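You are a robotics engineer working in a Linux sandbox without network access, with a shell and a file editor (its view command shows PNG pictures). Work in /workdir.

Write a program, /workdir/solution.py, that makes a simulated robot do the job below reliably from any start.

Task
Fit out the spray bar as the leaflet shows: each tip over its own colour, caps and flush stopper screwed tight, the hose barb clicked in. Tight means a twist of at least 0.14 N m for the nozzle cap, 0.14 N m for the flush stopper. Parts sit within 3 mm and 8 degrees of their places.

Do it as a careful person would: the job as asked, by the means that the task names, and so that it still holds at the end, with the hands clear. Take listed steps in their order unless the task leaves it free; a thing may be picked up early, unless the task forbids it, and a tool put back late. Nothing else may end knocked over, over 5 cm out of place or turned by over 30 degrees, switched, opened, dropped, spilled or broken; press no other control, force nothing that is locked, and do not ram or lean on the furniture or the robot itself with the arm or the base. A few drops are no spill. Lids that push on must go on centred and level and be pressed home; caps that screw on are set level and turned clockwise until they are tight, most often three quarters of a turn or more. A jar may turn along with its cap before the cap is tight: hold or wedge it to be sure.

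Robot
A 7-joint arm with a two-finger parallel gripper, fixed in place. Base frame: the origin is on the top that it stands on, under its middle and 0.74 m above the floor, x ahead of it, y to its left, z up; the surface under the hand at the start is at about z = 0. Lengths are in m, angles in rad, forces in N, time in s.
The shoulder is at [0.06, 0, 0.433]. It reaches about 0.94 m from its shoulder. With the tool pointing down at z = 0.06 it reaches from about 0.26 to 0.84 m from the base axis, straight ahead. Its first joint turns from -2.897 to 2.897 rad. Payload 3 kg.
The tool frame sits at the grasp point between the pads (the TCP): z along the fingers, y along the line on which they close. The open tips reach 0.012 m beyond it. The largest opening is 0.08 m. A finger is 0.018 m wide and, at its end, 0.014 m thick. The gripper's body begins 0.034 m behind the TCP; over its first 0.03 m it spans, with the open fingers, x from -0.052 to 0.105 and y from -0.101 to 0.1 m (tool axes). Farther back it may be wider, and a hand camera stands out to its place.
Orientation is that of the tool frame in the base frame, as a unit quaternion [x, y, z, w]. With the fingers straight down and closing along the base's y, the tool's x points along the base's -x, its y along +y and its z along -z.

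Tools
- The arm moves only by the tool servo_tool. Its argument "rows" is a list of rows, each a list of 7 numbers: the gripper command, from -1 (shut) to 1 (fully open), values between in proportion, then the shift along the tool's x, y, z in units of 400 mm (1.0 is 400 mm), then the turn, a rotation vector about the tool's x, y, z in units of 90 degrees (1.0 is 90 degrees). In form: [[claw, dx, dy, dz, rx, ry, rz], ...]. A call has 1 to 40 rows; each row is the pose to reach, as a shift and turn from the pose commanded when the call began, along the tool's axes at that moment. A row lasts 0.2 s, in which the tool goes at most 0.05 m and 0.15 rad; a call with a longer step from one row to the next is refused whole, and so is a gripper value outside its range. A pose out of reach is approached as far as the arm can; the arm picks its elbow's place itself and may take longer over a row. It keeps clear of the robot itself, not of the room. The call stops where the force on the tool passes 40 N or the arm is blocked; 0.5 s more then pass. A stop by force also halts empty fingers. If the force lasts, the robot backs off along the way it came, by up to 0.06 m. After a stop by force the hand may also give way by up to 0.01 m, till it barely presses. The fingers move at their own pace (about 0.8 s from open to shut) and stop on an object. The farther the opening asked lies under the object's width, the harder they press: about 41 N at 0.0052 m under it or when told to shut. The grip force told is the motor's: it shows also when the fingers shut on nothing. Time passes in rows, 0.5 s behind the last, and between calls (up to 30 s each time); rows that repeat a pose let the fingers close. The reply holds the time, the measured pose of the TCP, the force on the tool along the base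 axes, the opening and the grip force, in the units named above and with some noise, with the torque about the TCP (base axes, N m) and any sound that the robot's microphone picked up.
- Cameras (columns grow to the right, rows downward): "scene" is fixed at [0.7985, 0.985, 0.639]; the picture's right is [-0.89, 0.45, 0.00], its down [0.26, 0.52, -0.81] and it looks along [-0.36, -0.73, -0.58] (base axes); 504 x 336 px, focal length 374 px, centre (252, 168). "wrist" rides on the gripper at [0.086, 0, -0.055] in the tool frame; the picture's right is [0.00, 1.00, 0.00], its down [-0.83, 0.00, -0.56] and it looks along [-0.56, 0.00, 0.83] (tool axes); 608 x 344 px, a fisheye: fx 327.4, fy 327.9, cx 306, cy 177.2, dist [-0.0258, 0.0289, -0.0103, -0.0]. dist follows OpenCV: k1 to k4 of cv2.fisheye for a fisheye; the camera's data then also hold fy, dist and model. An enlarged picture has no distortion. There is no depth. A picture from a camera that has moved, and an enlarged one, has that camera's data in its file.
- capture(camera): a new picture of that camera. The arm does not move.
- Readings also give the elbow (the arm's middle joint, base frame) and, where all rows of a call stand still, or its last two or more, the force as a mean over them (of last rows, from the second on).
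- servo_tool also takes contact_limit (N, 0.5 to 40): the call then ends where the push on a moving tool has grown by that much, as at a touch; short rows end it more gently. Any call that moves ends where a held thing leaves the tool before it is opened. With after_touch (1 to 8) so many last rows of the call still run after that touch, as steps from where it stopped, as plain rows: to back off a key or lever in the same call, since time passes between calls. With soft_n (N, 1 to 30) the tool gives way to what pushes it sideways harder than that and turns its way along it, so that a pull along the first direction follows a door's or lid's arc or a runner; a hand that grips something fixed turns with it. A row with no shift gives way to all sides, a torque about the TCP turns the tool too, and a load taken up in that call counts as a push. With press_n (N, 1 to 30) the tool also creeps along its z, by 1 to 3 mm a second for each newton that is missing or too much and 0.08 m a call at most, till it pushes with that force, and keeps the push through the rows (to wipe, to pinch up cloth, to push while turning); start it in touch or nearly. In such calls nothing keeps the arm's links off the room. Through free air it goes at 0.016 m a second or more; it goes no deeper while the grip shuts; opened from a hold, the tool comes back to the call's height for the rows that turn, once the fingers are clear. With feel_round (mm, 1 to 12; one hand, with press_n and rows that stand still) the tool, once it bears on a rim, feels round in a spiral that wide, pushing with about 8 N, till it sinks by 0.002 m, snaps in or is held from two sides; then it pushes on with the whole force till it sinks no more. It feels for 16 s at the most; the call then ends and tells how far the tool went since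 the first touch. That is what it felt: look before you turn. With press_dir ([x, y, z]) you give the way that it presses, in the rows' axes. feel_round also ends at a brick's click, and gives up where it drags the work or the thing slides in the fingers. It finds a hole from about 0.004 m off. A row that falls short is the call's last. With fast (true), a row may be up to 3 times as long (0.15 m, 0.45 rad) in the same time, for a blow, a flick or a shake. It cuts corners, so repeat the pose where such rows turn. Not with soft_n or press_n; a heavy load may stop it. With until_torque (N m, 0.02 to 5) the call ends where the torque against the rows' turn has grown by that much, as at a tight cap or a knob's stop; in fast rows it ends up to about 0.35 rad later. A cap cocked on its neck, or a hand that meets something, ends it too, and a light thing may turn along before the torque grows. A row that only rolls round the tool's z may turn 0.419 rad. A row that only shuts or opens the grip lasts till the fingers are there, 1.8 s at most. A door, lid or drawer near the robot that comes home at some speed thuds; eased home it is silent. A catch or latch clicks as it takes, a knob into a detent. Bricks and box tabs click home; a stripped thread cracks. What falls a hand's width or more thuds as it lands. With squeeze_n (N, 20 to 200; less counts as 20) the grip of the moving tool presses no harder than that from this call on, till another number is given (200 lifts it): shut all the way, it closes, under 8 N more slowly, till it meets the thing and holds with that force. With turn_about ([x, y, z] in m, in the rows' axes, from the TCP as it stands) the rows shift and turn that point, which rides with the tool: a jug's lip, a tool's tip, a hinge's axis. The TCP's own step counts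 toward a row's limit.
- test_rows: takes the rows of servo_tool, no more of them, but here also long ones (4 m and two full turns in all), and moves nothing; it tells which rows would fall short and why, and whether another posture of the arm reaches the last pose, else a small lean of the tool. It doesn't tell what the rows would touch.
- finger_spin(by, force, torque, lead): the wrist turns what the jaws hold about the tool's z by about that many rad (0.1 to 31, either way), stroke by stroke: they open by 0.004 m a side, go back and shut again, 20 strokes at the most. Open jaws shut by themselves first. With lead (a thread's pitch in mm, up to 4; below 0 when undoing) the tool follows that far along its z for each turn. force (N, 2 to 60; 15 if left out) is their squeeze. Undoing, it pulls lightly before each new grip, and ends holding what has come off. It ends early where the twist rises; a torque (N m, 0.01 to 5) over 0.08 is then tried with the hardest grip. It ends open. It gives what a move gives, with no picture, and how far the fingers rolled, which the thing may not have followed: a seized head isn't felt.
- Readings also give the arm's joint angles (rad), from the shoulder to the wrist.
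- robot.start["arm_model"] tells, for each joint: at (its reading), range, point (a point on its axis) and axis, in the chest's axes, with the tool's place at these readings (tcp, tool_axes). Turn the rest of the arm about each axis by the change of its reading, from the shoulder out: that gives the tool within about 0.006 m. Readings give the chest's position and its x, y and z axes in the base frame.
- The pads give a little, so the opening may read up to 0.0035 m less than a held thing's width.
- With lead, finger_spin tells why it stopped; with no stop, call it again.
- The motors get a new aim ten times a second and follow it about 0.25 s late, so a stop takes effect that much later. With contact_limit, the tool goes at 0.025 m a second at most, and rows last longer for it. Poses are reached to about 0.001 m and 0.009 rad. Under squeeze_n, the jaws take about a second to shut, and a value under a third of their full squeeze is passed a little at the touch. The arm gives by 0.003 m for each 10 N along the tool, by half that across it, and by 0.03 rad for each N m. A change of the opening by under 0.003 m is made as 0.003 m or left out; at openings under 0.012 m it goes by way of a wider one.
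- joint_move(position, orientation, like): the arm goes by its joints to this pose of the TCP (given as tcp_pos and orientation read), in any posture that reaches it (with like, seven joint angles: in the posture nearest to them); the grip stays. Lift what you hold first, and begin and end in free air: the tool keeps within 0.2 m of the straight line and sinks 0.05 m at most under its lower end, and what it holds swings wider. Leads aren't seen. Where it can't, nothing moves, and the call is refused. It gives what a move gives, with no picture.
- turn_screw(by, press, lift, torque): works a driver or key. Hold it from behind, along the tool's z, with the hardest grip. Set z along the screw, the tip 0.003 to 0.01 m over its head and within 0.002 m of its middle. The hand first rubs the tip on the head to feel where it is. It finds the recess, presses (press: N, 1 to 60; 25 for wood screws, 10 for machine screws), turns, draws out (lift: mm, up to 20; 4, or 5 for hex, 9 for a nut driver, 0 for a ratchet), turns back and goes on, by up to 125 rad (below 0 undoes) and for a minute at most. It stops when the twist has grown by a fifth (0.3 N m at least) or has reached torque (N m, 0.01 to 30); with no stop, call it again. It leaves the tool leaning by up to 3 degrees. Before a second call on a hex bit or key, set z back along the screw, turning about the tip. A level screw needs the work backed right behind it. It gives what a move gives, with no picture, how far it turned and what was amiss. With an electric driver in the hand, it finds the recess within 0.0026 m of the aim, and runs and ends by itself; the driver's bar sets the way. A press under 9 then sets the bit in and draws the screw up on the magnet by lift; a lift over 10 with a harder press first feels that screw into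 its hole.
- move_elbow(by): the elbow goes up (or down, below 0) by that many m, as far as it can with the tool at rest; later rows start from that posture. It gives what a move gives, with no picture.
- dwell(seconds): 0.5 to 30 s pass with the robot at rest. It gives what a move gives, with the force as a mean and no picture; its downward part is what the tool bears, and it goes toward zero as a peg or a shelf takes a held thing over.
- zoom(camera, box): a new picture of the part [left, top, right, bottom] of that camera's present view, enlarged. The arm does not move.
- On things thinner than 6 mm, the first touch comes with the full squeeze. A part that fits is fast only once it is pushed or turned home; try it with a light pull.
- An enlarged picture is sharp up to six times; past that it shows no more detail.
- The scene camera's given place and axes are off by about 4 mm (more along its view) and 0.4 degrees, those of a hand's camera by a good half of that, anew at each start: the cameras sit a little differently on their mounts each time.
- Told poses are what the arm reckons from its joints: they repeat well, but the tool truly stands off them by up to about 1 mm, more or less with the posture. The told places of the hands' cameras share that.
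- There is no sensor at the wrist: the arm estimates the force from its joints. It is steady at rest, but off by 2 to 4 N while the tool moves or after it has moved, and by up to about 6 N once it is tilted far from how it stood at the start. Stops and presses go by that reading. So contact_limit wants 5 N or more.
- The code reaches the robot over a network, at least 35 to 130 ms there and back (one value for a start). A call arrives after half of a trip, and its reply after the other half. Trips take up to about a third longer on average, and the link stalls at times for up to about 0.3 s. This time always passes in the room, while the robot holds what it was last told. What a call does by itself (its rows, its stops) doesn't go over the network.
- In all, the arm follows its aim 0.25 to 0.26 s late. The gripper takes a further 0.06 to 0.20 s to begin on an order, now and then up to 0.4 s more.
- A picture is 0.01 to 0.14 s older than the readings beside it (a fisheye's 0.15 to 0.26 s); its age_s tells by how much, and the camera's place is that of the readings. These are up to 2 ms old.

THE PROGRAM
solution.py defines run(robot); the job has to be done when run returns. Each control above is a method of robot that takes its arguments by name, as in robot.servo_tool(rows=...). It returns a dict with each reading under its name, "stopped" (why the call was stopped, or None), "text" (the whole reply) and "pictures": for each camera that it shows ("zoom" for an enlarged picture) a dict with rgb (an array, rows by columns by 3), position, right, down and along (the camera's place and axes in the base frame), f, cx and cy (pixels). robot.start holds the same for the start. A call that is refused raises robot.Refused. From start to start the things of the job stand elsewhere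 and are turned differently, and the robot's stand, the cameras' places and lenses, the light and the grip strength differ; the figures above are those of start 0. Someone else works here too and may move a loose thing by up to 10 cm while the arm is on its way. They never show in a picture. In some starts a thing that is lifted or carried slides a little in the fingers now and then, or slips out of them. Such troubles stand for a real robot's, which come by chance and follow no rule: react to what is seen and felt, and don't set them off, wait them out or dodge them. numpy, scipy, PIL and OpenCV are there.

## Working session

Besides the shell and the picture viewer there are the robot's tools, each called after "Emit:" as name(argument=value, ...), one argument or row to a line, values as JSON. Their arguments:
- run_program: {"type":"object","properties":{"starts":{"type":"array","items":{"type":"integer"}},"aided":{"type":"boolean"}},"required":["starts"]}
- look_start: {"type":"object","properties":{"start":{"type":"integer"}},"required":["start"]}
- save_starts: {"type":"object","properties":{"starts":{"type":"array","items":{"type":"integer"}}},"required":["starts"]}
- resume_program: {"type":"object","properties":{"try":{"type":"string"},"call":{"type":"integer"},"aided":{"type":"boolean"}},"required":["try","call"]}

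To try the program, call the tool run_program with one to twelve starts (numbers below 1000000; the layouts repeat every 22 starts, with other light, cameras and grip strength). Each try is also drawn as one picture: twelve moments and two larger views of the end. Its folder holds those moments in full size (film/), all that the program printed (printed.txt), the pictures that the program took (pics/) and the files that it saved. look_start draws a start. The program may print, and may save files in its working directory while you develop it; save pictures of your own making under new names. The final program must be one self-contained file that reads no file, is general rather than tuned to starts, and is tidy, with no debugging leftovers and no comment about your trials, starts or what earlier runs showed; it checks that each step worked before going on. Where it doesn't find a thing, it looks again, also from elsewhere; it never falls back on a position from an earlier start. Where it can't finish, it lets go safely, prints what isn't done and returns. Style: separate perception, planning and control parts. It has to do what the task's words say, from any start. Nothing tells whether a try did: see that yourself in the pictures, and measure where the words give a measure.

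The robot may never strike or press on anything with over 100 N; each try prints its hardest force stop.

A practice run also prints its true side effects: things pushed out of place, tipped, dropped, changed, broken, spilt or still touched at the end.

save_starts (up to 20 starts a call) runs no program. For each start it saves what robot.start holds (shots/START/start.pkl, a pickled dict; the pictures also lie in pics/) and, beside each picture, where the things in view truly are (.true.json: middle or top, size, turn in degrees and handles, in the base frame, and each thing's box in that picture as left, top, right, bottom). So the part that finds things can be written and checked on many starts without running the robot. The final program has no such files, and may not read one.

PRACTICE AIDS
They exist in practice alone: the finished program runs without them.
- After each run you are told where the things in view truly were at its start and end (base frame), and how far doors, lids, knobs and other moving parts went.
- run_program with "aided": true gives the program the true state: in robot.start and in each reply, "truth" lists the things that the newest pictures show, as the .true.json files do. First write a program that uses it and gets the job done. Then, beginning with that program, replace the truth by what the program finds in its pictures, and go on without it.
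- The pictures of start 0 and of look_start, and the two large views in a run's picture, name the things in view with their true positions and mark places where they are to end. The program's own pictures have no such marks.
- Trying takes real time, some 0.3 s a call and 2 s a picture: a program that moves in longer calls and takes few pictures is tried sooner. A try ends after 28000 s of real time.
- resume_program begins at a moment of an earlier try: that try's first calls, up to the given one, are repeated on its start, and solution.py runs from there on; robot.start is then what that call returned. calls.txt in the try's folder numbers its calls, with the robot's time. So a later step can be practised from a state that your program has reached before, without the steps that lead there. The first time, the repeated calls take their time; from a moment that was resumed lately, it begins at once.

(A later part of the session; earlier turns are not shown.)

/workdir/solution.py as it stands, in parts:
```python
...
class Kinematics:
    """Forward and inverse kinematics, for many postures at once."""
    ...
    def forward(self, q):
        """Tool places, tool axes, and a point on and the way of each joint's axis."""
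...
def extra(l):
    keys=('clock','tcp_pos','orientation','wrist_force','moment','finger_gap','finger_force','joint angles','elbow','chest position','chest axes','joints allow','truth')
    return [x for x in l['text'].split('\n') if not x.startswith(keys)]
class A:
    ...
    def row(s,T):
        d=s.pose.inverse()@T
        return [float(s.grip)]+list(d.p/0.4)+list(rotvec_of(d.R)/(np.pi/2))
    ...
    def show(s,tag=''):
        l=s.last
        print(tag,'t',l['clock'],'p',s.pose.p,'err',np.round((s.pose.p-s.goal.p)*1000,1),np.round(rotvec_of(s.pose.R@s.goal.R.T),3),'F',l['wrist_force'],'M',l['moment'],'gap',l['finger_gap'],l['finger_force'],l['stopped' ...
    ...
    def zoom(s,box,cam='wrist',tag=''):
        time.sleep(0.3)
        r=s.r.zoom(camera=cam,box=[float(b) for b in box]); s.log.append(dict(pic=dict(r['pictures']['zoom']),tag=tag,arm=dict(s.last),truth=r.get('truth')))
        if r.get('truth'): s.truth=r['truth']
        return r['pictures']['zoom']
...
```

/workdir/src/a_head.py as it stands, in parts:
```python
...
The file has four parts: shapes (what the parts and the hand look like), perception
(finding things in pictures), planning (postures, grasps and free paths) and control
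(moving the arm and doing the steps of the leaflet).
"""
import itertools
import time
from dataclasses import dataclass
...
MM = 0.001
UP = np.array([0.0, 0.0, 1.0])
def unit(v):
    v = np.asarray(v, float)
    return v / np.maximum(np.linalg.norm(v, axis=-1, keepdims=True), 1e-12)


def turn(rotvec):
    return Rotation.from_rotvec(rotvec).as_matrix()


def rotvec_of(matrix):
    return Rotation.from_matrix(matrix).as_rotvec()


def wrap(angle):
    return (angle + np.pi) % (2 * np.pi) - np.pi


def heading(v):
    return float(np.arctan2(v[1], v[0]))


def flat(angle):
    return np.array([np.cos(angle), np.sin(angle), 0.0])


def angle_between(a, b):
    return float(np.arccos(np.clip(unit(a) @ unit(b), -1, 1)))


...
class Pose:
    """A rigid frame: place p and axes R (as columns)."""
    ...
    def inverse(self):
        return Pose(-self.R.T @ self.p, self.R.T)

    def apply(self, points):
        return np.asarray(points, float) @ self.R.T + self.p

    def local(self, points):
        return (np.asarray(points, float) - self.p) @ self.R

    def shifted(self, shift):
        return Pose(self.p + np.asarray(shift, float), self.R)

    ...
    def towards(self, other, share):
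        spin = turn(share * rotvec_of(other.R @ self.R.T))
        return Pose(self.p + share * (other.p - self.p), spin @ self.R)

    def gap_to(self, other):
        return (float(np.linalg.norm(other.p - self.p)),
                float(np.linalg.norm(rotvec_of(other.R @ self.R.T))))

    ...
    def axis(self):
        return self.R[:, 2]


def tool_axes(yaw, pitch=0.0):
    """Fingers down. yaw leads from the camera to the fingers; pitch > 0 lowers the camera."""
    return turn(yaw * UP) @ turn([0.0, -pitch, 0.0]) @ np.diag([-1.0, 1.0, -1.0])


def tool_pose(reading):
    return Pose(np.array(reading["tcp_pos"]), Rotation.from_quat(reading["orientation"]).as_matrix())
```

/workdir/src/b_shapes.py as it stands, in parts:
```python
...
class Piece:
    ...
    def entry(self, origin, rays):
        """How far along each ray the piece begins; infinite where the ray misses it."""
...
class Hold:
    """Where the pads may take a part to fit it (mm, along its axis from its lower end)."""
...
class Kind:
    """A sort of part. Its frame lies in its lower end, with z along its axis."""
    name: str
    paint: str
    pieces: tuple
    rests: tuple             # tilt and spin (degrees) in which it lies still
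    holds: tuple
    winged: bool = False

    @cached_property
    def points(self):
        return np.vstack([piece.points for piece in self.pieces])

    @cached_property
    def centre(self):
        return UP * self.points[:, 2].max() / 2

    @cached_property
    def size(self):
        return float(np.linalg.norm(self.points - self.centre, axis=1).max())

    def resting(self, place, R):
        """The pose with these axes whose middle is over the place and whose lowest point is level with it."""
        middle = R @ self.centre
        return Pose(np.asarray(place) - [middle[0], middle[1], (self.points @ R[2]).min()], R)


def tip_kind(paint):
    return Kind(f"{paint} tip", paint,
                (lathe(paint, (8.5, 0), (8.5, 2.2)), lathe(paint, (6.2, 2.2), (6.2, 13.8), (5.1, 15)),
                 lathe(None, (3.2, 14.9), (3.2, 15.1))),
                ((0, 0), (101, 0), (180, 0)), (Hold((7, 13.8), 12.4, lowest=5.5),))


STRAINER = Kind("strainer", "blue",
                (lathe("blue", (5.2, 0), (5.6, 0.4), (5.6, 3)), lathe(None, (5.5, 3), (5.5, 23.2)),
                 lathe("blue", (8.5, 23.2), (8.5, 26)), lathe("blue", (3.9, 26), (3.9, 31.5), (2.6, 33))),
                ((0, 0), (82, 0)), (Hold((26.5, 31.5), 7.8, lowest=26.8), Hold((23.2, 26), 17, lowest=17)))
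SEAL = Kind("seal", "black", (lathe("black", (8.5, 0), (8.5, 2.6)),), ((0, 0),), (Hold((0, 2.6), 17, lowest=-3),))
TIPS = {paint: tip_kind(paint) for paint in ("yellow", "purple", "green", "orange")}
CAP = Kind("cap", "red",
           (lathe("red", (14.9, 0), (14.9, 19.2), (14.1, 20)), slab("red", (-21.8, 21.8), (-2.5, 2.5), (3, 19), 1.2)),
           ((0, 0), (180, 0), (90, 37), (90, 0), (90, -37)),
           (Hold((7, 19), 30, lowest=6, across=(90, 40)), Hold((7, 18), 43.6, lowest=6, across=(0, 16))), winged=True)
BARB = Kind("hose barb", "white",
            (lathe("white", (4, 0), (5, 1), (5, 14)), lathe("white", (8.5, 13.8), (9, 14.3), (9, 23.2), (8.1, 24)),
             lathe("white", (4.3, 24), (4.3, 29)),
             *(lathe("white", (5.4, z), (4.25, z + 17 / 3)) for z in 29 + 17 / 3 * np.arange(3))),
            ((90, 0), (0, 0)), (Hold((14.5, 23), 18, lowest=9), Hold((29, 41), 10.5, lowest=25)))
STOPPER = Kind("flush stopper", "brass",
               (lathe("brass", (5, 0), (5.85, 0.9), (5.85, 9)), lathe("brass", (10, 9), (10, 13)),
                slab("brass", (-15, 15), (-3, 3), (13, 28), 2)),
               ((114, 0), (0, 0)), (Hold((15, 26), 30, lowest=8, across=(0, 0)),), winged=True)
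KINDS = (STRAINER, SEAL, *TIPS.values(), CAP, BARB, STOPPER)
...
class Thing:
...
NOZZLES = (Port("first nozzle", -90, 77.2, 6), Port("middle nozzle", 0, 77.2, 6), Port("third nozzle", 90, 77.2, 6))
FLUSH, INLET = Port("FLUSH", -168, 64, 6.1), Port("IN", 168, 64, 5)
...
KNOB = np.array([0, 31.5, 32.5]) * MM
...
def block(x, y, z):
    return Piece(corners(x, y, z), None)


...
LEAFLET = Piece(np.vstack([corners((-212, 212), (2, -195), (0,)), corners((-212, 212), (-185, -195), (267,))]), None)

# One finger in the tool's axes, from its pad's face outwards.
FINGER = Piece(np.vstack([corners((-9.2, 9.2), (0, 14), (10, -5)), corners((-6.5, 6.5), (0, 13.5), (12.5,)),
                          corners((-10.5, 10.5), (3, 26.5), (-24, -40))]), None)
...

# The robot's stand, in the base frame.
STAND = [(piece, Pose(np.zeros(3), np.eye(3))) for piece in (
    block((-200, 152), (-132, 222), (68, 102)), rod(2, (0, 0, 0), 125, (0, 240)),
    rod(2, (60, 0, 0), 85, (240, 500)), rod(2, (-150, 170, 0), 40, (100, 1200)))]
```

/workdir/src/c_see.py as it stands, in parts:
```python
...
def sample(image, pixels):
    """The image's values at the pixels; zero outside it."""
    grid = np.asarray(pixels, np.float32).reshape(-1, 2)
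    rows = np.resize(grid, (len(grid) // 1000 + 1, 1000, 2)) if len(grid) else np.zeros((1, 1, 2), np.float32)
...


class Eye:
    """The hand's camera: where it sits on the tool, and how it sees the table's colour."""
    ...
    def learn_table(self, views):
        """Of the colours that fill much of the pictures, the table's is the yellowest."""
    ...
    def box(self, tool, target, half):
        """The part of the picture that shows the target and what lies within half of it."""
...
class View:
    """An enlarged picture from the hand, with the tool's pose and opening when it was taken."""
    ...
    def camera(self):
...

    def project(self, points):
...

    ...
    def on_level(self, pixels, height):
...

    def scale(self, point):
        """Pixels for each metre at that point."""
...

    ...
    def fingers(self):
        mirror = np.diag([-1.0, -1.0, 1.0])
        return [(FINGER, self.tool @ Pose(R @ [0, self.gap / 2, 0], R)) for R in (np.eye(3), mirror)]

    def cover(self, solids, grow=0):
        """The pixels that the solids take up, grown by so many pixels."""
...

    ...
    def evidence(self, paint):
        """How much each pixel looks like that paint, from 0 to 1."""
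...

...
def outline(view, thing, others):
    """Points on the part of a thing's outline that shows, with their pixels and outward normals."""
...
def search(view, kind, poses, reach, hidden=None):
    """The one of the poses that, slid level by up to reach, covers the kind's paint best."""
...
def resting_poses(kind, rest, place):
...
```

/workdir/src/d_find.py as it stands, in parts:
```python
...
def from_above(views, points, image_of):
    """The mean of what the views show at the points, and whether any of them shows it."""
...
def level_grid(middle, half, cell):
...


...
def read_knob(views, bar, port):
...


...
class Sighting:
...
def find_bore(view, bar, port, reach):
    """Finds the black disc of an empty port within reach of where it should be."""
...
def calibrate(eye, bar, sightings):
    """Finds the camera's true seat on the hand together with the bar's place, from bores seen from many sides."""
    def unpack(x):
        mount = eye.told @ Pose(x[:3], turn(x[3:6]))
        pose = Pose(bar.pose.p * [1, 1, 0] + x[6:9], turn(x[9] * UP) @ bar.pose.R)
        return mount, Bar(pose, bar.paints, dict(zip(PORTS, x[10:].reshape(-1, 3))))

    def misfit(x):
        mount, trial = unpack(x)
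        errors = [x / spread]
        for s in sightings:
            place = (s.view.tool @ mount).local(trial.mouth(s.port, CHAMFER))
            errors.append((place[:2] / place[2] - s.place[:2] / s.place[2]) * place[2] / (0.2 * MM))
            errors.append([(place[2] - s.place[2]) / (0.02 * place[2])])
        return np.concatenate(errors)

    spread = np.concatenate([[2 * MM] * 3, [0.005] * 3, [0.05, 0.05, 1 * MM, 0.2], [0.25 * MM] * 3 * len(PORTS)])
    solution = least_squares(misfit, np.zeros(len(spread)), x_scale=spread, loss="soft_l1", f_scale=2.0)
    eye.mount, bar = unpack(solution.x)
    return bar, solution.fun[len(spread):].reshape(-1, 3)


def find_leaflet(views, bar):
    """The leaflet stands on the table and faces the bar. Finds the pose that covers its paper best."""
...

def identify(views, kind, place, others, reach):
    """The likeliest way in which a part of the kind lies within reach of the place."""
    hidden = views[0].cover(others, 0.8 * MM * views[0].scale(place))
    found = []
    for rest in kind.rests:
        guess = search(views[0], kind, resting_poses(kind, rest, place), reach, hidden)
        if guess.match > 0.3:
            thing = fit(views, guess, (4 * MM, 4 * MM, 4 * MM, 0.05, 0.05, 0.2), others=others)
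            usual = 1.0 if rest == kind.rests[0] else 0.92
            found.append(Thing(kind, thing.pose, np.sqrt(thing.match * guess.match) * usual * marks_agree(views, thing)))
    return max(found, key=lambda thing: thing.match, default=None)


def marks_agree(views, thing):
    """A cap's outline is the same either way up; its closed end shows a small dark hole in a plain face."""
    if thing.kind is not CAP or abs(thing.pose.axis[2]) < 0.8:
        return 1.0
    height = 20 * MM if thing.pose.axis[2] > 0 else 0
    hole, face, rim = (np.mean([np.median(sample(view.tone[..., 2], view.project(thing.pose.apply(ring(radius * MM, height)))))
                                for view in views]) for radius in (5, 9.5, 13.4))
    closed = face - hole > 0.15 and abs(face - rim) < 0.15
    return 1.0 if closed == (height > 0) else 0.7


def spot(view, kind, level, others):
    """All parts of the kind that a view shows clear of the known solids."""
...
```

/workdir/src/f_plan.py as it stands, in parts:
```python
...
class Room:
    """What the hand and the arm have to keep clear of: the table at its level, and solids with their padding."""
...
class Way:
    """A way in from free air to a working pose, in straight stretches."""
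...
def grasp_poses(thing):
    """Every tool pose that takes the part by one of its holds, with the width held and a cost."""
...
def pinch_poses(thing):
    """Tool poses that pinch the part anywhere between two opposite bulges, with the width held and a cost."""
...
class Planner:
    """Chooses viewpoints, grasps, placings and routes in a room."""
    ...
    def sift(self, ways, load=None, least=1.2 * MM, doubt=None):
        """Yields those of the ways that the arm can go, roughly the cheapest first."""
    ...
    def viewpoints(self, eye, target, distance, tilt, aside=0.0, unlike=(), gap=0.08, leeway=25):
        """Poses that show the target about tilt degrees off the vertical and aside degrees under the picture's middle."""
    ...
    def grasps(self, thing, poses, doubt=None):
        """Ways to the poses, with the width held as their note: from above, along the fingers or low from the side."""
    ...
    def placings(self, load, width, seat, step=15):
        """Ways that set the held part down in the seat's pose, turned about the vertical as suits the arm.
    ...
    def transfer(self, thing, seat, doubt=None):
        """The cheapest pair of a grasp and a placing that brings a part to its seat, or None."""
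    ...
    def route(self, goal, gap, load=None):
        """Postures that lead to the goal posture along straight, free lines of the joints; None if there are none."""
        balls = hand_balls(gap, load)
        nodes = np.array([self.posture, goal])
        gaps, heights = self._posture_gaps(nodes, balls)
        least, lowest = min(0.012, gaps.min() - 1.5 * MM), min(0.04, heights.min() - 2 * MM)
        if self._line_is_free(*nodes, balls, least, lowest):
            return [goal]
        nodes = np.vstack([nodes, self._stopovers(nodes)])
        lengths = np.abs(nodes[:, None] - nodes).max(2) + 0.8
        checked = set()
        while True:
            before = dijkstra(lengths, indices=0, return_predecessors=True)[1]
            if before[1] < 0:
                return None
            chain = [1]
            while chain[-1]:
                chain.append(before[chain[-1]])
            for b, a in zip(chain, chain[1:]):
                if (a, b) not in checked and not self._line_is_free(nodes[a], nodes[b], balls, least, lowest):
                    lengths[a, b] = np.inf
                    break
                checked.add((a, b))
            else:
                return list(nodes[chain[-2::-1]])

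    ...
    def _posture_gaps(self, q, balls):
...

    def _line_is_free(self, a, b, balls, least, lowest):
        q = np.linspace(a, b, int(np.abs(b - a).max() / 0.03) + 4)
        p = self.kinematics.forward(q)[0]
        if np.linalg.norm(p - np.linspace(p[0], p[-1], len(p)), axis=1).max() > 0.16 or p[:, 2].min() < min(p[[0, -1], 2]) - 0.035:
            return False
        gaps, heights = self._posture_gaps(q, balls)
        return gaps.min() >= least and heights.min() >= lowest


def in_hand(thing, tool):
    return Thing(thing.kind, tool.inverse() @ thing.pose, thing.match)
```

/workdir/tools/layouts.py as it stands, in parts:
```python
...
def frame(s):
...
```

```bash
cd /workdir && python3 - <<'E'
import re
p='src/b_shapes.py'; s=open(p).read()
s=s.replace('''    holds: tuple
    winged: bool = False
''','''    holds: tuple
    depths: tuple            # how far its lower end lies under the port's rim (mm): when set on, and when home
    winged: bool = False
''')
s=s.replace('''(Hold((7, 13.8), 12.4, lowest=5.5),))''','''(Hold((7, 13.8), 12.4, lowest=5.5),), (-5.2, -5.2))''')
s=s.replace('''Hold((23.2, 26), 17, lowest=17)))''','''Hold((23.2, 26), 17, lowest=17)), (23.2, 23.2))''')
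s=s.replace('''(Hold((0, 2.6), 17, lowest=-3),))''','''(Hold((0, 2.6), 17, lowest=-3),), (-2.6, -2.6))''')
s=s.replace('''across=(0, 16))), winged=True)''','''across=(0, 16))), (5.2, 9.2), winged=True)''')
s=s.replace('''Hold((29, 41), 10.5, lowest=25)))''','''Hold((29, 41), 10.5, lowest=25)), (7, 14))''')
s=s.replace('''across=(0, 0)),), winged=True)''','''across=(0, 0)),), (5, 9), winged=True)''')
s=s.replace('''# One finger in''','''# What stands behind the leaflet is not looked at, so the arm stays out of there. In the bar's frame.
BEYOND = (block((-900, 900), (-900, -360), (0, 200)), block((-900, 900), (-900, -560), (0, 1200)))

# One finger in''')
open(p,'w').write(s)

p='src/d_find.py'; s=open(p).read()
s=s.replace("[2 * MM] * 3, [0.005] * 3","[2.5 * MM] * 3, [0.005] * 3")
old=s[s.index('def identify('):s.index('def marks_agree')]
new='''def crossing(views, points):
    """Where the views' lines of sight through the points meet, and by how much they miss each other."""
    origins = np.array([view.camera.p for view in views])
    across = np.array([np.eye(3) - np.outer(ray, ray) for ray in unit(np.array(points) - origins)])
    point = np.linalg.solve(across.sum(0) + 1e-3 * np.eye(3), np.einsum("nij,nj->i", across, origins) + 1e-3 * points[0])
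    return point, np.linalg.norm(np.einsum("nij,nj->ni", across, point - origins), axis=1).max()


def identify(views, kind, place, others, reach):
    """The likeliest way in which a part of the kind lies within reach of the place."""
    hidden = [view.cover(others, 0.8 * MM * view.scale(place)) for view in views]
    found = []
    for rest in kind.rests:
        guesses = [search(view, kind, resting_poses(kind, rest, place), reach, mask) for view, mask in zip(views, hidden)]
        guess = max(guesses, key=lambda thing: thing.match)
        if guess.match > 0.3:
            middle, miss = crossing(views, [thing.middle for thing in guesses])
            if miss < 2.5 * MM and min(thing.match for thing in guesses) > 0.3:
                guess = Thing(kind, guess.pose.shifted(middle - guess.middle), guess.match)
            thing = fit(views, guess, (4 * MM, 4 * MM, 4 * MM, 0.05, 0.05, 0.2), others=others)
            usual = 1.0 if rest == kind.rests[0] else 0.92
            found.append(Thing(kind, thing.pose, np.sqrt(thing.match * guess.match) * usual * marks_agree(views, thing)))
    return max(found, key=lambda thing: thing.match, default=None)


'''
s=s.replace(old,new)
s+='''

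def visible_share(view, thing, others):
    """How much of a thing's outline the view can show."""
    return len(outline(view, thing, others)[0]) * 0.7 * MM / (4.5 * thing.kind.size)


def paint_agrees(view, thing, others):
    """How well the pixels in a thing's paint agree with those where it should show among the others."""
    half = 1.5 * thing.kind.size * view.scale(thing.middle)
    pixels = view.project(thing.middle) + np.stack(np.meshgrid(*[np.linspace(-half, half, 110)] * 2), -1).reshape(-1, 2)
    rays, solids = view.rays(pixels), thing.solids + list(others) + view.fingers
    entries = np.array([piece.entry(pose.local(view.camera.p), rays @ pose.R) for piece, pose in solids])
    painted = np.array([piece.paint == thing.kind.paint for piece, _ in solids])
    expected = painted[entries.argmin(0)] & np.isfinite(entries.min(0))
    seen = sample(view.evidence(thing.kind.paint), pixels) > 0.5
    return np.sum(expected & seen) / max(np.sum(expected | seen), 1)


def fit_in_hand(view, load, others):
    """Where a held part truly sits in the fingers, given where it was thought to; it may have slid or swung."""
    axes, spread = view.tool.R, (1.5 * MM, 0.4 * MM, 1.5 * MM, 0.025, 0.08, 0.05)
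    thing = Thing(load.kind, view.tool @ load.pose)
    best = fit([view], thing, spread, axes, others, 2.5 * MM)
    if best.match < 0.7:
        for swing, x, z in itertools.product((0, -0.2, 0.2, -0.45, 0.45), (0, -4 * MM, 4 * MM), (0, -4 * MM, 4 * MM)):
            start = thing.pose.turned(swing * axes[:, 1], view.tool.apply([0, 0, 0.006])).shifted(axes @ [x, 0, z])
            other = fit([view], Thing(load.kind, start), spread, axes, others, 2.5 * MM)
            best = other if other.match > best.match + 0.1 else best
            if best.match > 0.8:
                break
    return in_hand(best, view.tool)


def in_hand(thing, tool):
    return Thing(thing.kind, tool.inverse() @ thing.pose, thing.match)


class Site:
    """What is known of the workplace so far."""

    def __init__(self):
        self.bar, self.leaflet = None, None
        self.loose, self.fitted, self.bumps = [], [], []

    @property
    def fixtures(self):
        """The solids that stay where they are, and may hide a loose part."""
        leaflet = [(LEAFLET, self.leaflet)] if self.leaflet else []
        return STAND + self.bar.solids + leaflet + [solid for thing in self.fitted for solid in thing.solids]

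    def around(self, thing):
        """The solids near a thing, without its own."""
        near = [other for other in self.loose if other is not thing and np.linalg.norm(other.middle - thing.middle) < 0.1]
        return self.fixtures + [solid for other in near for solid in other.solids]

    def seat(self, kind, port, stage=0):
        return Pose(self.bar.mouth(port, kind.depths[stage]), np.eye(3))

    def note(self, thing):
        """Adds a part, in place of those that were seen there before."""
        same = [other for other in self.loose if np.linalg.norm((other.middle - thing.middle)[:2]) < max(other.kind.size, thing.kind.size)]
        if all(other.kind is thing.kind or other.match < thing.match for other in same):
            self.loose = [other for other in self.loose if other not in same] + [thing]

    def take_in(self, view):
        for kind in KINDS:
            for thing in spot(view, kind, self.bar.level + (0.01 if kind is SEAL else 0.002), self.fixtures):
                if thing.match > (0.7 if kind is SEAL else 0.55):
                    self.note(thing)

    def forget(self, thing):
        self.loose = [other for other in self.loose if other is not thing]
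'''
open(p,'w').write(s)

p='src/f_plan.py'; s=open(p).read()
s=s[:s.index('\n\ndef in_hand(')]
old=s[s.index('    def _line_is_free('):]
new='''    def _line_is_free(self, a, b, balls, least, lowest):
        gaps, heights = self._posture_gaps(np.linspace(a, b, int(np.abs(b - a).max() / 0.03) + 4), balls)
        return gaps.min() >= least and heights.min() >= lowest

    def _legs(self, a, b):
        """Cuts a line of the joints into legs on which the tool goes fairly straight."""
        p = self.kinematics.forward(np.linspace(a, b, 20))[0]
        if np.linalg.norm(p - np.linspace(p[0], p[-1], len(p)), axis=1).max() < 0.14 and p[:, 2].min() > min(p[[0, -1], 2]) - 0.03:
            return [b]
        return self._legs(a, (a + b) / 2) + self._legs((a + b) / 2, b)


def room_of(site, without=None):
    """The room as far as it is known. Before the bar is found, anything may stand about up to 0.29 m high."""
    if site.bar is None:
        return Room(0.29, STAND)
    things = [thing for thing in site.loose + site.fitted if thing is not without]
    padded = [(piece, site.bar.pose) for piece in BEYOND] + ([(LEAFLET, site.leaflet)] if site.leaflet else [])
    return Room(site.bar.level, STAND + site.bar.solids + site.bumps + [solid for thing in things for solid in thing.solids], padded)


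def free_places(site, views, near):
    """Places on bare table, within easy reach and well clear of everything, the handiest first."""
    grid = level_grid(site.bar.pose.p, 0.5, 0.005)
    bare, seen = from_above(views, grid, lambda view: view.evidence("table"))
    room = ndimage.distance_transform_edt(seen & (bare > 0.5)) * 0.005
    places, room = grid[::4, ::4].reshape(-1, 3), room[::4, ::4].ravel()
    x, y, _ = site.bar.pose.local(places).T
    apart = np.min([np.linalg.norm(places - thing.middle, axis=1) for thing in site.loose] + [np.full(len(places), 0.13)], axis=0)
    costs = (np.linalg.norm(places - near, axis=1) + 3 * np.maximum(0, np.abs(np.hypot(*places[:, :2].T) - 0.52) - 0.1)
             + 8 * np.maximum(0, 0.14 - np.hypot(np.maximum(0, np.abs(x) - 0.2), y)) + 3 * (0.13 - apart)
             + 8 * np.maximum(0, 0.06 - room) + 2 * np.maximum(0, -y - 0.05))
    return places[[k for k in np.argsort(costs) if room[k] > 0.03 and apart[k] > 0.05]]
'''
s=s.replace(old,new)
s=s.replace('''            return [goal]
        nodes = np.vstack''','''            return self._legs(*nodes)
        nodes = np.vstack''')
s=s.replace('''                return list(nodes[chain[-2::-1]])''','''                return [leg for a, b in zip(chain[::-1], chain[-2::-1]) for leg in self._legs(nodes[a], nodes[b])]''')
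open(p,'w').write(s)
E
cat > src/g_arm.py <<'E'


# ---------------------------------------------------------------------------- control

class Setback(Exception):
    """A step went wrong, but another look and another try may mend it."""


class DeadEnd(Exception):
    """The job can't go on."""


class Arm:
    """Moves the arm and the fingers, and keeps the newest reading."""

    def __init__(self, robot):
        self.robot, self.reading = robot, robot.start
        self.kinematics = Kinematics(robot.start)
        self.claw = 1.0

    @property
    def pose(self):
        return tool_pose(self.reading)

    @property
    def posture(self):
        return np.array(self.reading["joint angles"])

    @property
    def gap(self):
        return self.reading["finger_gap"]

    @property
    def holding(self):
        return self.claw == -1 and self.gap > 2 * MM

    def servo(self, steps, **options):
        """Runs rows of a shift (m) and a turn (rad) in the tool's axes; tells why they stopped short, if they did."""
        rows = np.asarray(steps, float) / np.repeat([0.4, np.pi / 2], 3)
        self.reading = self.robot.servo_tool(rows=[[self.claw, *row] for row in rows.tolist()], **options)
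        return self.reading["stopped"]

    def follow(self, poses, **options):
        for first in range(0, len(poses), 40):
            steps = [self.pose.inverse() @ pose for pose in poses[first:first + 40]]
            if stopped := self.servo([[*step.p, *rotvec_of(step.R)] for step in steps], **options):
                return stopped
        return None

    def move(self, goal, pace=0.02, **options):
        """Goes straight to the pose, by pace metres in a row."""
        distance, angle = self.pose.gap_to(goal)
        count = int(max(distance / pace, angle / 0.12)) + 1
        return self.follow([self.pose.towards(goal, k / count) for k in range(1, count + 1)], **options)

    def settle(self, goal):
        """Takes out what the arm lags behind a pose that it has been sent to."""
        for _ in range(3):
            distance, angle = self.pose.gap_to(goal)
            if distance < 0.35 * MM and angle < 0.01:
                break
            self.move(goal)

    def feel_to(self, goal, pace=3 * MM, force=6):
        """Goes slowly towards the pose and stops at a touch. Tells how far short it stayed."""
        way = unit(goal.p - self.pose.p)
        return float((goal.p - self.pose.p) @ way) if self.move(goal, pace, contact_limit=force) else 0.0

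    def open(self, gap):
        claw = float(np.clip(gap / 0.04 - 1, -0.99, 1))
        if claw != self.claw:
            self.claw = claw
            self.servo([np.zeros(6)])

    def grip(self, squeeze=200):
        self.claw = -1.0
        self.servo([np.zeros(6)], squeeze_n=squeeze)

    def swing(self, posture):
        """Goes to the posture along the straight line of the joints."""
        p, R = (x[0] for x in self.kinematics.forward(posture)[:2])
        try:
            self.reading = self.robot.joint_move(position=p.tolist(), orientation=Rotation.from_matrix(R).as_quat().tolist(),
                                                 like=posture.tolist())
            return self.reading["stopped"]
        except self.robot.Refused:
            line = np.linspace(self.posture, posture, int(np.abs(posture - self.posture).sum() / 0.05) + 2)[1:]
            poses = [Pose(p, R) for p, R in zip(*self.kinematics.forward(line)[:2])]
            return next(filter(None, (self.follow(poses[k:k + 20]) for k in range(0, len(poses), 20))), None)


class Scout:
    """Takes the hand about the room, takes pictures, and keeps the site up to date."""

    def __init__(self, robot):
        self.robot, self.arm, self.eye, self.site = robot, Arm(robot), Eye(robot.start), Site()
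        self.surveys = []

    def planner(self, without=None):
        return Planner(self.arm.kinematics, room_of(self.site, without), self.arm.posture)

    def go(self, ways, load=None):
        """Takes the hand to the beginning of the first of the ways that it can get to, and returns that way."""
        for way in itertools.islice(ways, 6):
            route = self.planner().route(way.posture, self.arm.gap if load else way.gap, load)
            if route is None:
                continue
            if not load:
                self.arm.open(way.gap)
            for posture in route:
                if stopped := self.arm.swing(posture):
                    raise Setback(f"stopped on the way: {stopped}")
            if self.arm.pose.gap_to(way.poses[0])[0] > 0.02:
                raise Setback("the arm didn't get where it was sent")
            return way
        raise Setback("no free way leads there")

    def picture(self, box):
        time.sleep(0.3)
        return View(self.robot.zoom(camera="wrist", box=box)["pictures"]["zoom"], self.arm.pose, self.arm.gap, self.eye)

    def snap(self, target, half):
        return self.picture(self.eye.box(self.arm.pose, target, half))

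    def look_at(self, target, distance, tilt, half, unlike=(), without=None, **options):
        """A view of what lies within half of the target, from another side than the views in unlike."""
        rays = [target - view.camera.p for view in unlike]
        self.go(self.planner(without).viewpoints(self.eye, target, distance, tilt, unlike=rays, **options))
        return self.snap(target, half)

    def explore(self):
        """Finds the bar, the leaflet and the parts, and learns where the camera truly sits."""
        self.arm.move(self.arm.pose.shifted(max(0.42 - self.arm.pose.p[2], 0) * UP))
        overviews = self.find_bar()
        self.surveys = [self.survey(along, -0.02, 0.46) for along in (0, 0.28, -0.26)]
        self.site.leaflet = find_leaflet(overviews + self.surveys, self.site.bar) or self.site.leaflet
        self.gauge_ports()
        self.read_knobs()
        for view in self.surveys:
            self.site.take_in(view)

    def find_bar(self):
        views, (width, height) = [], self.eye.frame.tolist()
        for azimuth in np.radians((0, 50, -50, 100, -100)):
            R = tool_axes(azimuth + np.pi, -angle_between(self.eye.told.axis, UP))
            self.go(self.planner().sift([Way([Pose(0.45 * flat(azimuth) + 0.62 * UP - R @ self.eye.told.p, R)], 0.01, 0)]))
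            views += [self.picture([left, 0, left + height, height]) for left in (0, width - height)]
            self.eye.learn_table(views)
            bar = find_bar(views)
            leaflet = bar and find_leaflet(views, bar)
            if leaflet:
                break
        if bar is None:
            raise DeadEnd("the spray bar can't be found")
        self.site.bar, self.site.leaflet = bar, leaflet
        return views

    def survey(self, along, across, distance, unlike=()):
        """A wide view from above of a place in the bar's frame."""
        return self.look_at(self.site.bar.pose.apply([along, across, 0]), distance, 15 * bool(unlike), distance, unlike, leeway=15)

    def gauge_ports(self):
        """Looks at the empty bores from all sides, at several distances and all over the picture."""
        rough, views, sightings = self.site.bar, [], []
        plan = zip(itertools.cycle((NOZZLES[1], FLUSH, NOZZLES[0], NOZZLES[1], NOZZLES[2], INLET)),
                   itertools.cycle((0.22, 0.17, 0.15, 0.15, 0.24)), itertools.cycle((0, 20, -20, 20)))
        for port, distance, aside in itertools.islice(plan, 20):
            earlier = views[-2:] + [s.view for s in sightings if s.port is port]
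            views.append(self.look_at(self.site.bar.mouth(port), distance, 32, 0.03, earlier, aside=aside, leeway=12))
            if sighting := find_bore(views[-1], self.site.bar, port, 15 * MM if len(sightings) < 3 else 5 * MM):
                sightings.append(sighting)
                self.site.bar, misfit = calibrate(self.eye, rough, sightings)
                if len(sightings) > 5 and np.abs(misfit[:, :2]).max() > 4:
                    del sightings[np.abs(misfit[:, :2]).max(1).argmax()]
                elif len(sightings) >= 11:
                    return
        if len(sightings) < 5:
            raise DeadEnd("the bar's ports can't be made out")
        self.site.bar = calibrate(self.eye, rough, sightings)[0]

    def read_knobs(self):
        bar = self.site.bar
        for port in NOZZLES:
            knob = bar.pose.apply(KNOB + [port.along * MM, 0, 0])
            bar.paints[port] = read_knob(self.surveys, bar, port) or read_knob([self.look_at(knob, 0.2, 10, 0.04)], bar, port)
            if bar.paints[port] is None:
                raise DeadEnd(f"the colour of the {port.name} can't be told")

    def scan(self, place):
        self.site.take_in(self.look_at(place * [1, 1, 0], 0.36, 0, 0.36, leeway=15))

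    def find(self, kind):
        """A loose part of the kind, seen closely from two sides. Looks further and further afield for it."""
        refuted = []
        stations = ((along, across) for across in (0.14, -0.13, 0.01, 0.3) for along in (0, 0.22, -0.22, 0.44, -0.44))
        for _ in range(40):
            guesses = [thing for thing in self.site.loose
                       if thing.kind is kind and sum(np.linalg.norm(thing.middle - place) < 0.012 for place in refuted) < 2]
            if guesses:
                guess = max(guesses, key=lambda thing: thing.match)
                if thing := self.examine(guess):
                    return thing
                refuted.append(guess.middle)
                self.scan(guess.middle)
            elif station := next(stations, None):
                with contextlib.suppress(Setback):
                    self.site.take_in(self.survey(*station, 0.34))
            else:
                break
        raise DeadEnd(f"no {kind.name} can be found")

    def examine(self, guess):
        """The part that lies about where the guess does, or None."""
        site, kind, views, thing = self.site, guess.kind, [], guess
        site.forget(guess)
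        while len(views) < 2 or (len(views) < 3 and thing.match < 0.7):
            views.append(self.look_at(thing.middle, 0.17, 25, 0.06, views))
            place = thing.middle * [1, 1, 0] + np.clip(thing.floor, site.bar.level, None) * UP
            thing = identify(views, kind, place, site.fixtures, 0.02 if len(views) == 1 else 0.012)
            if thing is None or thing.match < 0.4:
                return None
        for view in views:
            site.take_in(view)
        if thing.match < 0.58:
            return None
        site.loose = [other for other in site.loose if np.linalg.norm(other.middle - thing.middle) > kind.size] + [thing]
        return thing
E
cat > src/h_job.py <<'E'


class Fitter:
    """Does the leaflet's steps, and checks each of them."""

    def __init__(self, robot):
        self.scout = Scout(robot)
        self.arm, self.site = self.scout.arm, self.scout.site
        self.load, self.lay = None, None     # the held part in the tool's frame, and as it lay before

    def steps(self):
        for kinds in ([STRAINER] * 3, [SEAL] * 3, [TIPS[self.site.bar.paints[port]] for port in NOZZLES], [CAP] * 3):
            yield from zip(kinds, NOZZLES)
        yield from ((BARB, INLET), (STOPPER, FLUSH))

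    def do(self, kind, port):
        thing = None
        for _ in range(8):
            try:
                thing = thing or self.bring(kind, port)
                if kind is BARB:
                    thing = self.press_home(thing, port)
                elif kind.winged:
                    thing = self.screw_down(thing, port)
                self.site.fitted.append(thing)
                return
            except Setback as setback:
                print(f"{kind.name}, {port.name}: {setback}")
                self.empty_hand()
                thing = thing and self.check_seat(thing, port)
        raise DeadEnd(f"the {kind.name} doesn't go onto the {port.name}")

    def bring(self, kind, port):
        """Fetches a part and sets it on its port. One that lies awkwardly is first laid into the open."""
        seat = self.site.seat(kind, port)
        for _ in range(3):
            thing = self.scout.find(kind)
            planner = self.scout.planner(thing)
            if grasp := planner.transfer(thing, seat):
                self.pick(thing, [grasp])
                if thing := self.check_seat(self.put(seat, port), port):
                    return thing
                self.scout.scan(seat.p)
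                raise Setback("it doesn't sit right")
            self.pick(thing, planner.grasps(thing, itertools.chain(grasp_poses(thing), pinch_poses(thing))))
            self.lay_down()
        raise Setback("it can't be taken so that it fits")

    def pick(self, thing, grasps):
        grasp = self.scout.go(grasps)
        view, others = self.scout.snap(thing.middle, 0.04), self.site.around(thing)
        now = thing
        if visible_share(view, thing, others) > 0.4:
            now = fit([view], thing, (1 * MM, 1 * MM, 0.2 * MM, 0.01, 0.01, 0.03), others=others, reach=2 * MM)
            if now.match < 0.4 or np.linalg.norm(now.middle - thing.middle) > 2 * MM:
                raise Setback("it isn't where it was")
        poses = [pose.shifted(now.middle - thing.middle) for pose in grasp.poses]
        short = self.enter(poses)
        if short > 2.5 * MM:
            self.site.bumps += [(FINGER, pose) for _, pose in fingers(self.arm.pose.shifted(4 * MM * unit(poses[-1].p - poses[-2].p)), self.arm.gap)]
            self.leave(poses)
            raise Setback("the fingers met something")
        self.arm.grip(20 if thing.kind is SEAL else 200)
        if not -4.5 * MM < self.arm.gap - grasp.note < 2 * MM:
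            self.arm.open(grasp.gap)
            self.leave(poses)
            raise Setback("the fingers missed it")
        self.site.forget(thing)
        self.load, self.lay = in_hand(now, self.arm.pose.shifted(poses[-1].R[:, 1] * poses[-1].local(self.arm.pose.p)[1] * -1)), thing
        self.leave(poses)
        self.look_in_hand()

    def enter(self, poses):
        """Goes in along the poses, the last millimetres with care. Tells how far short a touch stopped it."""
        near = poses[-1].shifted(min(np.linalg.norm(poses[-2].p - poses[-1].p), 0.014) * unit(poses[-2].p - poses[-1].p))
        self.arm.settle(poses[0])
        for pose in poses[1:-1] + [near]:
            if self.arm.feel_to(pose, 5 * MM, 8) > 1.5 * MM:
                return float(np.linalg.norm(poses[-1].p - self.arm.pose.p))
            self.arm.settle(pose)
        return self.arm.feel_to(poses[-1], 2 * MM)

    def leave(self, poses):
        """Goes back out along the poses, from the stretch that the hand has got to."""
        here = self.arm.pose.p
        detours = [np.linalg.norm(a.p - here) + np.linalg.norm(b.p - here) - a.gap_to(b)[0] for a, b in zip(poses, poses[1:])]
        for pose in poses[np.argmin(detours)::-1]:
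            if self.arm.move(pose, 0.012):
                self.arm.move(pose, 0.012)

    def look_in_hand(self):
        if not self.arm.holding:
            raise Setback("it slipped out of the fingers")
        view = self.scout.snap(self.arm.pose.apply(self.load.middle), 1.5 * self.load.kind.size + 4 * MM)
        load = fit_in_hand(view, self.load, [])
        if load.match > 0.55:
            self.load = load

    def put(self, seat, port):
        """Sets the held part on the port and lets go. Returns it as it should now sit."""
        kind = self.load.kind
        way = self.scout.go(self.scout.planner().placings(self.load, self.arm.gap, seat), self.load)
        for nudge in np.array([(0, 0), (1.2, 0), (-1.2, 0), (0, 1.2), (0, -1.2), (2.4, 0), (-2.4, 0)]) * MM:
            self.look_in_hand()
            way = next(self.scout.planner().placings(self.load, self.arm.gap, way.note, step=360), None)
            if way is None:
                raise Setback("it has shifted in the fingers")
            side = way.poses[0].R[:, 1]
            hover, goal = (pose.shifted(nudge[0] * np.cross(side, UP) + nudge[1] * side) for pose in way.poses)
            free = self.clearance(kind, port)
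            self.arm.move(hover)
            self.arm.feel_to(goal.shifted(free * UP), 5 * MM, 8)
            self.arm.settle(goal.shifted(free * UP))
            beyond = 0.5 * MM + (kind.depths[1] - kind.depths[0]) * MM
            short = self.arm.feel_to(goal.shifted(-beyond * UP), 1.5 * MM) - beyond
            if short < 2 * MM:
                thing = Thing(kind, Pose(seat.p, way.note.R))
                self.release(way.gap, hover)
                return thing
            self.arm.move(hover, 0.012)
        raise Setback("it doesn't go in")

    def clearance(self, kind, port):
        """How far over its seat a part is still clear of the port and of what is on it."""
        mouth = self.site.bar.mouth(port)
        tops = [thing.pose.apply(thing.kind.points)[:, 2].max() for thing in self.site.fitted
                if np.linalg.norm((thing.middle - mouth)[:2]) < 0.01]
        return max([mouth[2], *tops]) - self.site.seat(kind, port).p[2] + 3 * MM

    def release(self, gap, hover):
        self.arm.open(gap)
        self.load = None
        self.arm.move(hover, 0.01)

    def lay_down(self):
        """Lays the held part on bare table, as it lay before."""
        kind, planner = self.load.kind, self.scout.planner()
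        places = free_places(self.site, self.scout.surveys, self.arm.pose.p)[:30:3]
        ways = (way for place in places for way in itertools.islice(
            planner.placings(self.load, self.arm.gap, kind.resting(place, self.lay.pose.R)), 2))
        way = self.scout.go(ways, self.load)
        self.arm.feel_to(way.poses[-1].shifted(0.01 * UP), 5 * MM)
        self.arm.feel_to(way.poses[-1].shifted(-0.5 * MM * UP), 1.5 * MM)
        self.release(way.gap, way.poses[0])
        self.site.note(Thing(kind, way.note))

    def empty_hand(self):
        """After a setback: lays down what is still held, or looks for what has slipped out."""
        if self.load and self.arm.holding:
            with contextlib.suppress(Setback):
                self.lay_down()
        if self.load:
            self.load = None
            with contextlib.suppress(Setback):
                self.scout.scan(self.arm.pose.p)

    def check_seat(self, thing, port):
        """The part as it is seen to sit on its port, or None. In doubt, it is looked at from another side."""
        views = [self.scout.snap(thing.middle, 0.035)]
        while True:
            if seated := sits_right(views[-1], thing, self.site):
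                return seated
            if len(views) == 3:
                return None
            self.site.fitted.append(thing)
            try:
                views.append(self.scout.look_at(thing.middle, 0.16, 40, 0.035, views))
            finally:
                self.site.fitted.remove(thing)

    def take_from_above(self, thing, across, width, height):
        """Brings the upright hand over a part on its port, wound back as far as the wrist allows."""
        top = thing.pose.p + height * MM * UP
        ways = []
        for sign in (1, -1):
            pose = Pose(top, tool_axes(heading(sign * thing.pose.R @ flat(across)) - np.pi / 2))
            ways.append(Way([pose.shifted(0.045 * UP), pose], width, 0))
        return self.scout.go(self.scout.planner().sift(ways))

    def screw_down(self, thing, port):
        """Turns a cap or the stopper clockwise, half a turn at a time, till it is tight."""
        kind = thing.kind
        hold = SCREW_HOLDS[kind]
        self.site.fitted.append(thing)
        try:
            way = self.take_from_above(thing, *hold)
        finally:
            self.site.fitted.remove(thing)
        if self.enter(way.poses) > 2 * MM:
            self.leave(way.poses)
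            raise Setback("the fingers met something")
        pose, travel, turned = way.poses[-1], (kind.depths[1] - kind.depths[0]) * MM, 0.0
        tight = False
        while not tight and turned < 7 * np.pi:
            while self.arm.posture[6] > -0.9:
                self.arm.servo([[0, 0, 0, 0, 0, -angle] for angle in np.linspace(0, np.pi, 10)[1:]])
                pose = pose.turned(np.pi * UP)
            self.arm.settle(pose)
            self.arm.grip()
            angle, tight = self.twist(press=turned == 0)
            turned += angle
            self.arm.open(way.gap)
            pose = Pose(way.poses[-1].p - min(travel, 2 * MM * turned / (2 * np.pi)) * UP, pose.turned(-angle * UP).R)
        self.arm.move(pose.shifted(0.045 * UP), 0.012)
        spin = turn(-turned * UP)
        home = Thing(kind, Pose(self.site.seat(kind, port, 1).p, spin @ thing.pose.R))
        if not tight or not (home := self.check_seat(home, port)):
            raise Setback("it doesn't screw down")
        return home

    def twist(self, press):
        """Turns what the fingers hold by half a turn. Returns the angle turned and whether it has come tight."""
        turned = 0.0
        while turned < np.pi - 0.05:
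            before = self.arm.pose.R
            angles = np.linspace(0, np.pi - turned, int((np.pi - turned) / 0.2) + 2)[1:]
            stopped = self.arm.servo([[0, 0, angle / np.pi * MM, 0, 0, angle] for angle in angles], until_torque=0.35,
                                     **({"press_n": 5} if press else {}))
            turned += (-rotvec_of(self.arm.pose.R @ before.T)[2] + 1) % (2 * np.pi) - 1
            if not stopped:
                break
            self.arm.servo([[0, 0, 0, 0, 0, angle] for angle in (0.02, 0.04)])
            if self.arm.reading["moment"][2] > 0.38:
                return turned, True
            turned += 0.04
        return turned, False

    def press_home(self, thing, port):
        """Presses the barb down with the shut fingers till it clicks and its collar lies on the port."""
        home = Thing(BARB, Pose(self.site.seat(BARB, port, 1).p, thing.pose.R))
        top = home.pose.p + (2 * BARB.centre[2] + FINGER.points[:, 2].max()) * UP
        ways = [Way([Pose(top + 0.045 * UP, R), Pose(top, R)], 0.0, 0) for R in map(tool_axes, np.radians(np.arange(0, 360, 30)))]
        self.site.fitted.append(thing)
        try:
            way = self.scout.go(Planner(self.arm.kinematics, room_of(self.site, thing), self.arm.posture).sift(ways))
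        finally:
            self.site.fitted.remove(thing)
        self.arm.settle(way.poses[0])
        self.arm.feel_to(way.poses[-1].shifted(-0.015 * UP), 1.5 * MM, 34)
        self.arm.move(way.poses[0], 0.012)
        self.arm.open(0.08)
        if not (home := self.check_seat(home, port)):
            raise Setback("it doesn't click home")
        return home

    def stand_clear(self):
        if self.load and self.arm.holding:
            with contextlib.suppress(Setback):
                self.lay_down()
        self.arm.move(self.arm.pose.shifted(max(0.17 - self.arm.pose.p[2], 0) * UP), contact_limit=15)


SCREW_HOLDS = {CAP: (np.pi / 2, 0.056, 18), STOPPER: (np.pi / 2, 0.044, 27)}


def run(robot):
    fitter, done = Fitter(robot), 0
    try:
        fitter.scout.explore()
        for kind, port in fitter.steps():
            fitter.do(kind, port)
            print(f"{kind.name}, {port.name}: done")
            done += 1
    except (Setback, DeadEnd, robot.Refused) as trouble:
        print(f"Not done: {trouble}")
    fitter.stand_clear()
E
python3 - <<'E'
p='/workdir/src/a_head.py'; s=open(p).read()
s=s.replace('import itertools\n','import contextlib\nimport itertools\n'); open(p,'w').write(s)
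p='/workdir/src/c_see.py'; s=open(p).read()
s=s.replace('''        mirror = np.diag([-1.0, -1.0, 1.0])
        return [(FINGER, self.tool @ Pose(R @ [0, self.gap / 2, 0], R)) for R in (np.eye(3), mirror)]
''','''        return fingers(self.tool, self.gap)
''')
open(p,'w').write(s)
p='/workdir/src/b_shapes.py'; s=open(p).read()
s=s.replace('''# The robot's stand''','''
def fingers(tool, gap):
    return [(FINGER, tool @ Pose(R @ [0, gap / 2, 0], R)) for R in (np.eye(3), np.diag([-1.0, -1.0, 1.0]))]


# The robot's stand''')
open(p,'w').write(s)
p='/workdir/src/d_find.py'; s=open(p).read()
s=s.replace('''class Site:''','''def sits_right(view, thing, site):
    """The part as the view shows it, if it sits level where it should; else None."""
    if thing.kind is SEAL:
        strainer = min(site.fitted, key=lambda other: np.linalg.norm(other.middle - thing.middle))
        covered, bare = (paint_agrees(view, strainer, site.bar.solids + seal) for seal in (thing.solids, []))
        return thing if covered > max(0.55, bare) else None
    seen = fit([view], thing, (0.4 * MM, 0.4 * MM, 2 * MM, 0.03, 0.03, 0.15), others=site.fixtures, reach=2.5 * MM)
    off = seen.pose.p - thing.pose.p
    if seen.match > 0.55 and np.hypot(*off[:2]) < 2 * MM and abs(off[2]) < 2 * MM and angle_between(seen.pose.axis, UP) < 0.1:
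        return Thing(thing.kind, Pose(thing.pose.p, turn(heading(seen.pose.R[:, 0]) * UP)), seen.match)
    return None


class Site:''')
open(p,'w').write(s)
E
cat > tools/wrap.py <<'E'


# ======================= development only: tracing
import pickle as _pk, functools as _ft
np.set_printoptions(precision=4, suppress=True, linewidth=200)
_LOG=[]; _T0=time.time(); _S={}; _TR=open('trace.txt','w')
def _p(*a):
    print(*a,file=_TR,flush=True)
def _d(x):
    if isinstance(x,Thing):
        return '<%s %s fl%.1f tilt%.0f yaw%.0f m%.2f>'%(x.kind.name,np.round(x.middle*1000,1),x.floor*1000,np.degrees(angle_between(x.pose.axis,UP)),np.degrees(heading(x.pose.R[:,0] if abs(x.pose.axis[2])>0.9 else x.pose.axis)),x.match)
    if isinstance(x,Way):
        R=x.poses[-1].R; return '<way %s c%.1f pitch%.0f yaw%.0f n%d gap%.0f>'%(np.round(x.poses[-1].p*1000,1),x.cost,-np.degrees(np.arcsin(R[2,0])),np.degrees(heading(np.cross(R[:,1],UP))),len(x.poses),x.gap*1000)
    if isinstance(x,(Kind,Port)): return x.name
    if isinstance(x,Pose): return str(np.round(x.p*1000,1))
    if isinstance(x,View): return '<view %d>'%getattr(x,'n',-1)
    if isinstance(x,float): return '%.4f'%x
    if isinstance(x,(list,tuple)): return '['+' '.join(map(_d,x[:3]))+']' if len(x)<6 else '[%d]'%len(x)
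    return str(x)[:60] if isinstance(x,(int,str,bool,type(None),np.ndarray)) else type(x).__name__
def _wrap(owner,name,show=True):
    f=getattr(owner,name) if not isinstance(owner,dict) else owner[name]
    @_ft.wraps(f)
    def g(*a,**k):
        t=time.time(); args=' '.join(_d(x) for x in a[(0 if isinstance(owner,dict) else 1):])
        if show is None: _p('>>',name,args)
        try: r=f(*a,**k)
        except Exception as e:
            _p('  !',name,type(e).__name__,e); raise
        if show: _p('  ',name,args,'->',_d(r),'(%.1fs)'%(time.time()-t))
        return r
    owner.__setitem__(name,g) if isinstance(owner,dict) else setattr(owner,name,g)
_KEYS=('clock','tcp_pos','orientation','wrist_force','moment','finger_gap','finger_force','joint angles','elbow','chest position','chest axes','joints allow','truth','mean force')
class _Robot:
    def __init__(s,r): s.r=r; s.start=r.start; s.Refused=r.Refused; s.n=0; s.truth=r.start.get('truth')
    def __getattr__(s,name):
        def f(**k):
            s.n+=1; t=time.time()
            try: l=getattr(s.r,name)(**k)
            except s.Refused as e: _p('   #%d'%s.n,name,'REFUSED',e); raise
            if name=='zoom': s.truth=l.get('truth'); return l
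            x=[y[:110] for y in l['text'].split('\n') if not y.startswith(_KEYS)]
            if x: _S.setdefault('sounds',[]).append(x)
            _p('     #%d'%s.n,name[:5],len(k.get('rows',[])),{a:b for a,b in k.items() if a not in('rows','position','orientation','like')} or '','t%.0f'%l['clock'],np.round(np.array(l['tcp_pos'])*1000,1),'F',l['wrist_force'],'Mz',l['moment'][2],'gap',round(l['finger_gap']*1000,1),'q7',l['joint angles'][6],
               'qerr%.2f'%np.abs(np.array(k['like'])-l['joint angles']).max() if 'like' in k else '',x or '','(%.1fs)'%(time.time()-t))
            return l
        return f
_pic=Scout.picture
def _picture(self,box):
    v=_pic(self,box); v.n=len(_LOG); _S['scout']=self
    _LOG.append(dict(jpg=cv2.imencode('.png',v.rgb)[1],f=v.f,c=v.centre,tool=(v.tool.p,v.tool.R),gap=v.gap,call=self.robot.n,truth=self.robot.truth,q=self.arm.posture,
        loose=[(t.kind.name,t.pose.p,t.pose.R,t.match) for t in self.site.loose],fitted=[(t.kind.name,t.pose.p,t.pose.R,t.match) for t in self.site.fitted]))
    tr=self.robot.truth or []
    c=v.on_level(v.frame/2,0.03); near=[t for t in tr if 'leaflet' not in t['name'] and np.linalg.norm(v.project(np.array(t['centre']))-v.frame/2)<130] if v.f>900 else []
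    _p('     #%d'%self.robot.n,'view',v.n,*['TRUE %s %s tilt%s yaw%s z%s'%(t['name'],t['centre'],t['tilt'],t['yaw'],t.get('foot_top_z')) for t in near])
    return v
Scout.picture=_picture
_fih=fit_in_hand
def fit_in_hand(view,load,others):
    t=time.time(); r=_fih(view,load,others); _LOG[view.n]['load']=[(x.kind.name,x.pose.p,x.pose.R,x.match) for x in(load,r)]
    _p('   in hand',_d(Thing(r.kind,view.tool@r.pose,r.match)),'moved',np.round((r.middle-load.middle)*1000,1),np.round(np.degrees(rotvec_of(r.pose.R@load.pose.R.T)),1),'(%.1fs)'%(time.time()-t)); return r
_fit=fit
def fit(views,thing,*a,**k):
    r=_fit(views,thing,*a,**k)
    if _sys._getframe(1).f_code.co_name in('pick','sits_right'): _p('   fit',_d(views),_d(r),'moved',np.round((r.middle-thing.middle)*1000,1))
    return r
import sys as _sys
_cal=calibrate
def calibrate(eye,bar,S):
    b,res=_cal(eye,bar,S); m=eye.told.inverse()@eye.mount
    _p('   calib',len(S),'bar',np.round(b.pose.p*1000,1),'%.2f'%np.degrees(heading(b.pose.R[:,0])),'mount',np.round(m.p*1000,1),np.round(rotvec_of(m.R)*1000,1),'res',np.round(np.abs(res).max(0),1)); return b,res
for _n in('paint_agrees','sits_right','find_bar','find_leaflet','read_knob'): _wrap(globals(),_n)
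for _n in('go','examine'): _wrap(Scout,_n)
for _n in('transfer',): _wrap(Planner,_n)
_wrap(Site,'take_in'); _wrap(Arm,'feel_to')
for _n in('do','pick','put','lay_down','screw_down','press_home','empty_hand','check_seat'): _wrap(Fitter,_n,None)
_wrap(Scout,'scan',None); _wrap(Fitter,'twist')
_ex=Scout.explore
def _explore(self):
    _ex(self)
    for t in self.site.loose: _p('   loose',_d(t),np.round(self.site.bar.pose.local(t.middle)[:2],3))
Scout.explore=_explore
_run=run
def run(robot):
    try: _run(_Robot(robot))
    finally:
        sc=_S.get('scout'); print('real %.0f s'%(time.time()-_T0),'views',len(_LOG))
        if sc and sc.site.bar:
            P=lambda p:p and (p.p,p.R)
            _pk.dump(dict(views=_LOG,start=robot.start,mount=P(sc.eye.mount),table=sc.eye.table,bar=P(sc.site.bar.pose),offsets={p.name:o for p,o in sc.site.bar.offsets.items()},leaflet=P(sc.site.leaflet)),open('log.pkl','wb'))
E
cat > tools/build.sh <<'E'
#!/bin/sh
# build.sh [dev [extra.py]] : writes solution.py
cd /workdir
if [ "$1" = dev ]; then cat src/[a-z]_*.py tools/wrap.py $2 > solution.py; else cat src/[a-z]_*.py > solution.py; fi
python3 -c "exec(compile(open('solution.py').read().replace(\"open('trace.txt','w')\",'None'),'solution.py','exec'))"
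E
chmod +x tools/build.sh; cp solution.py exp/solution_e6.py; tools/build.sh dev
```

```text
(no output)
```

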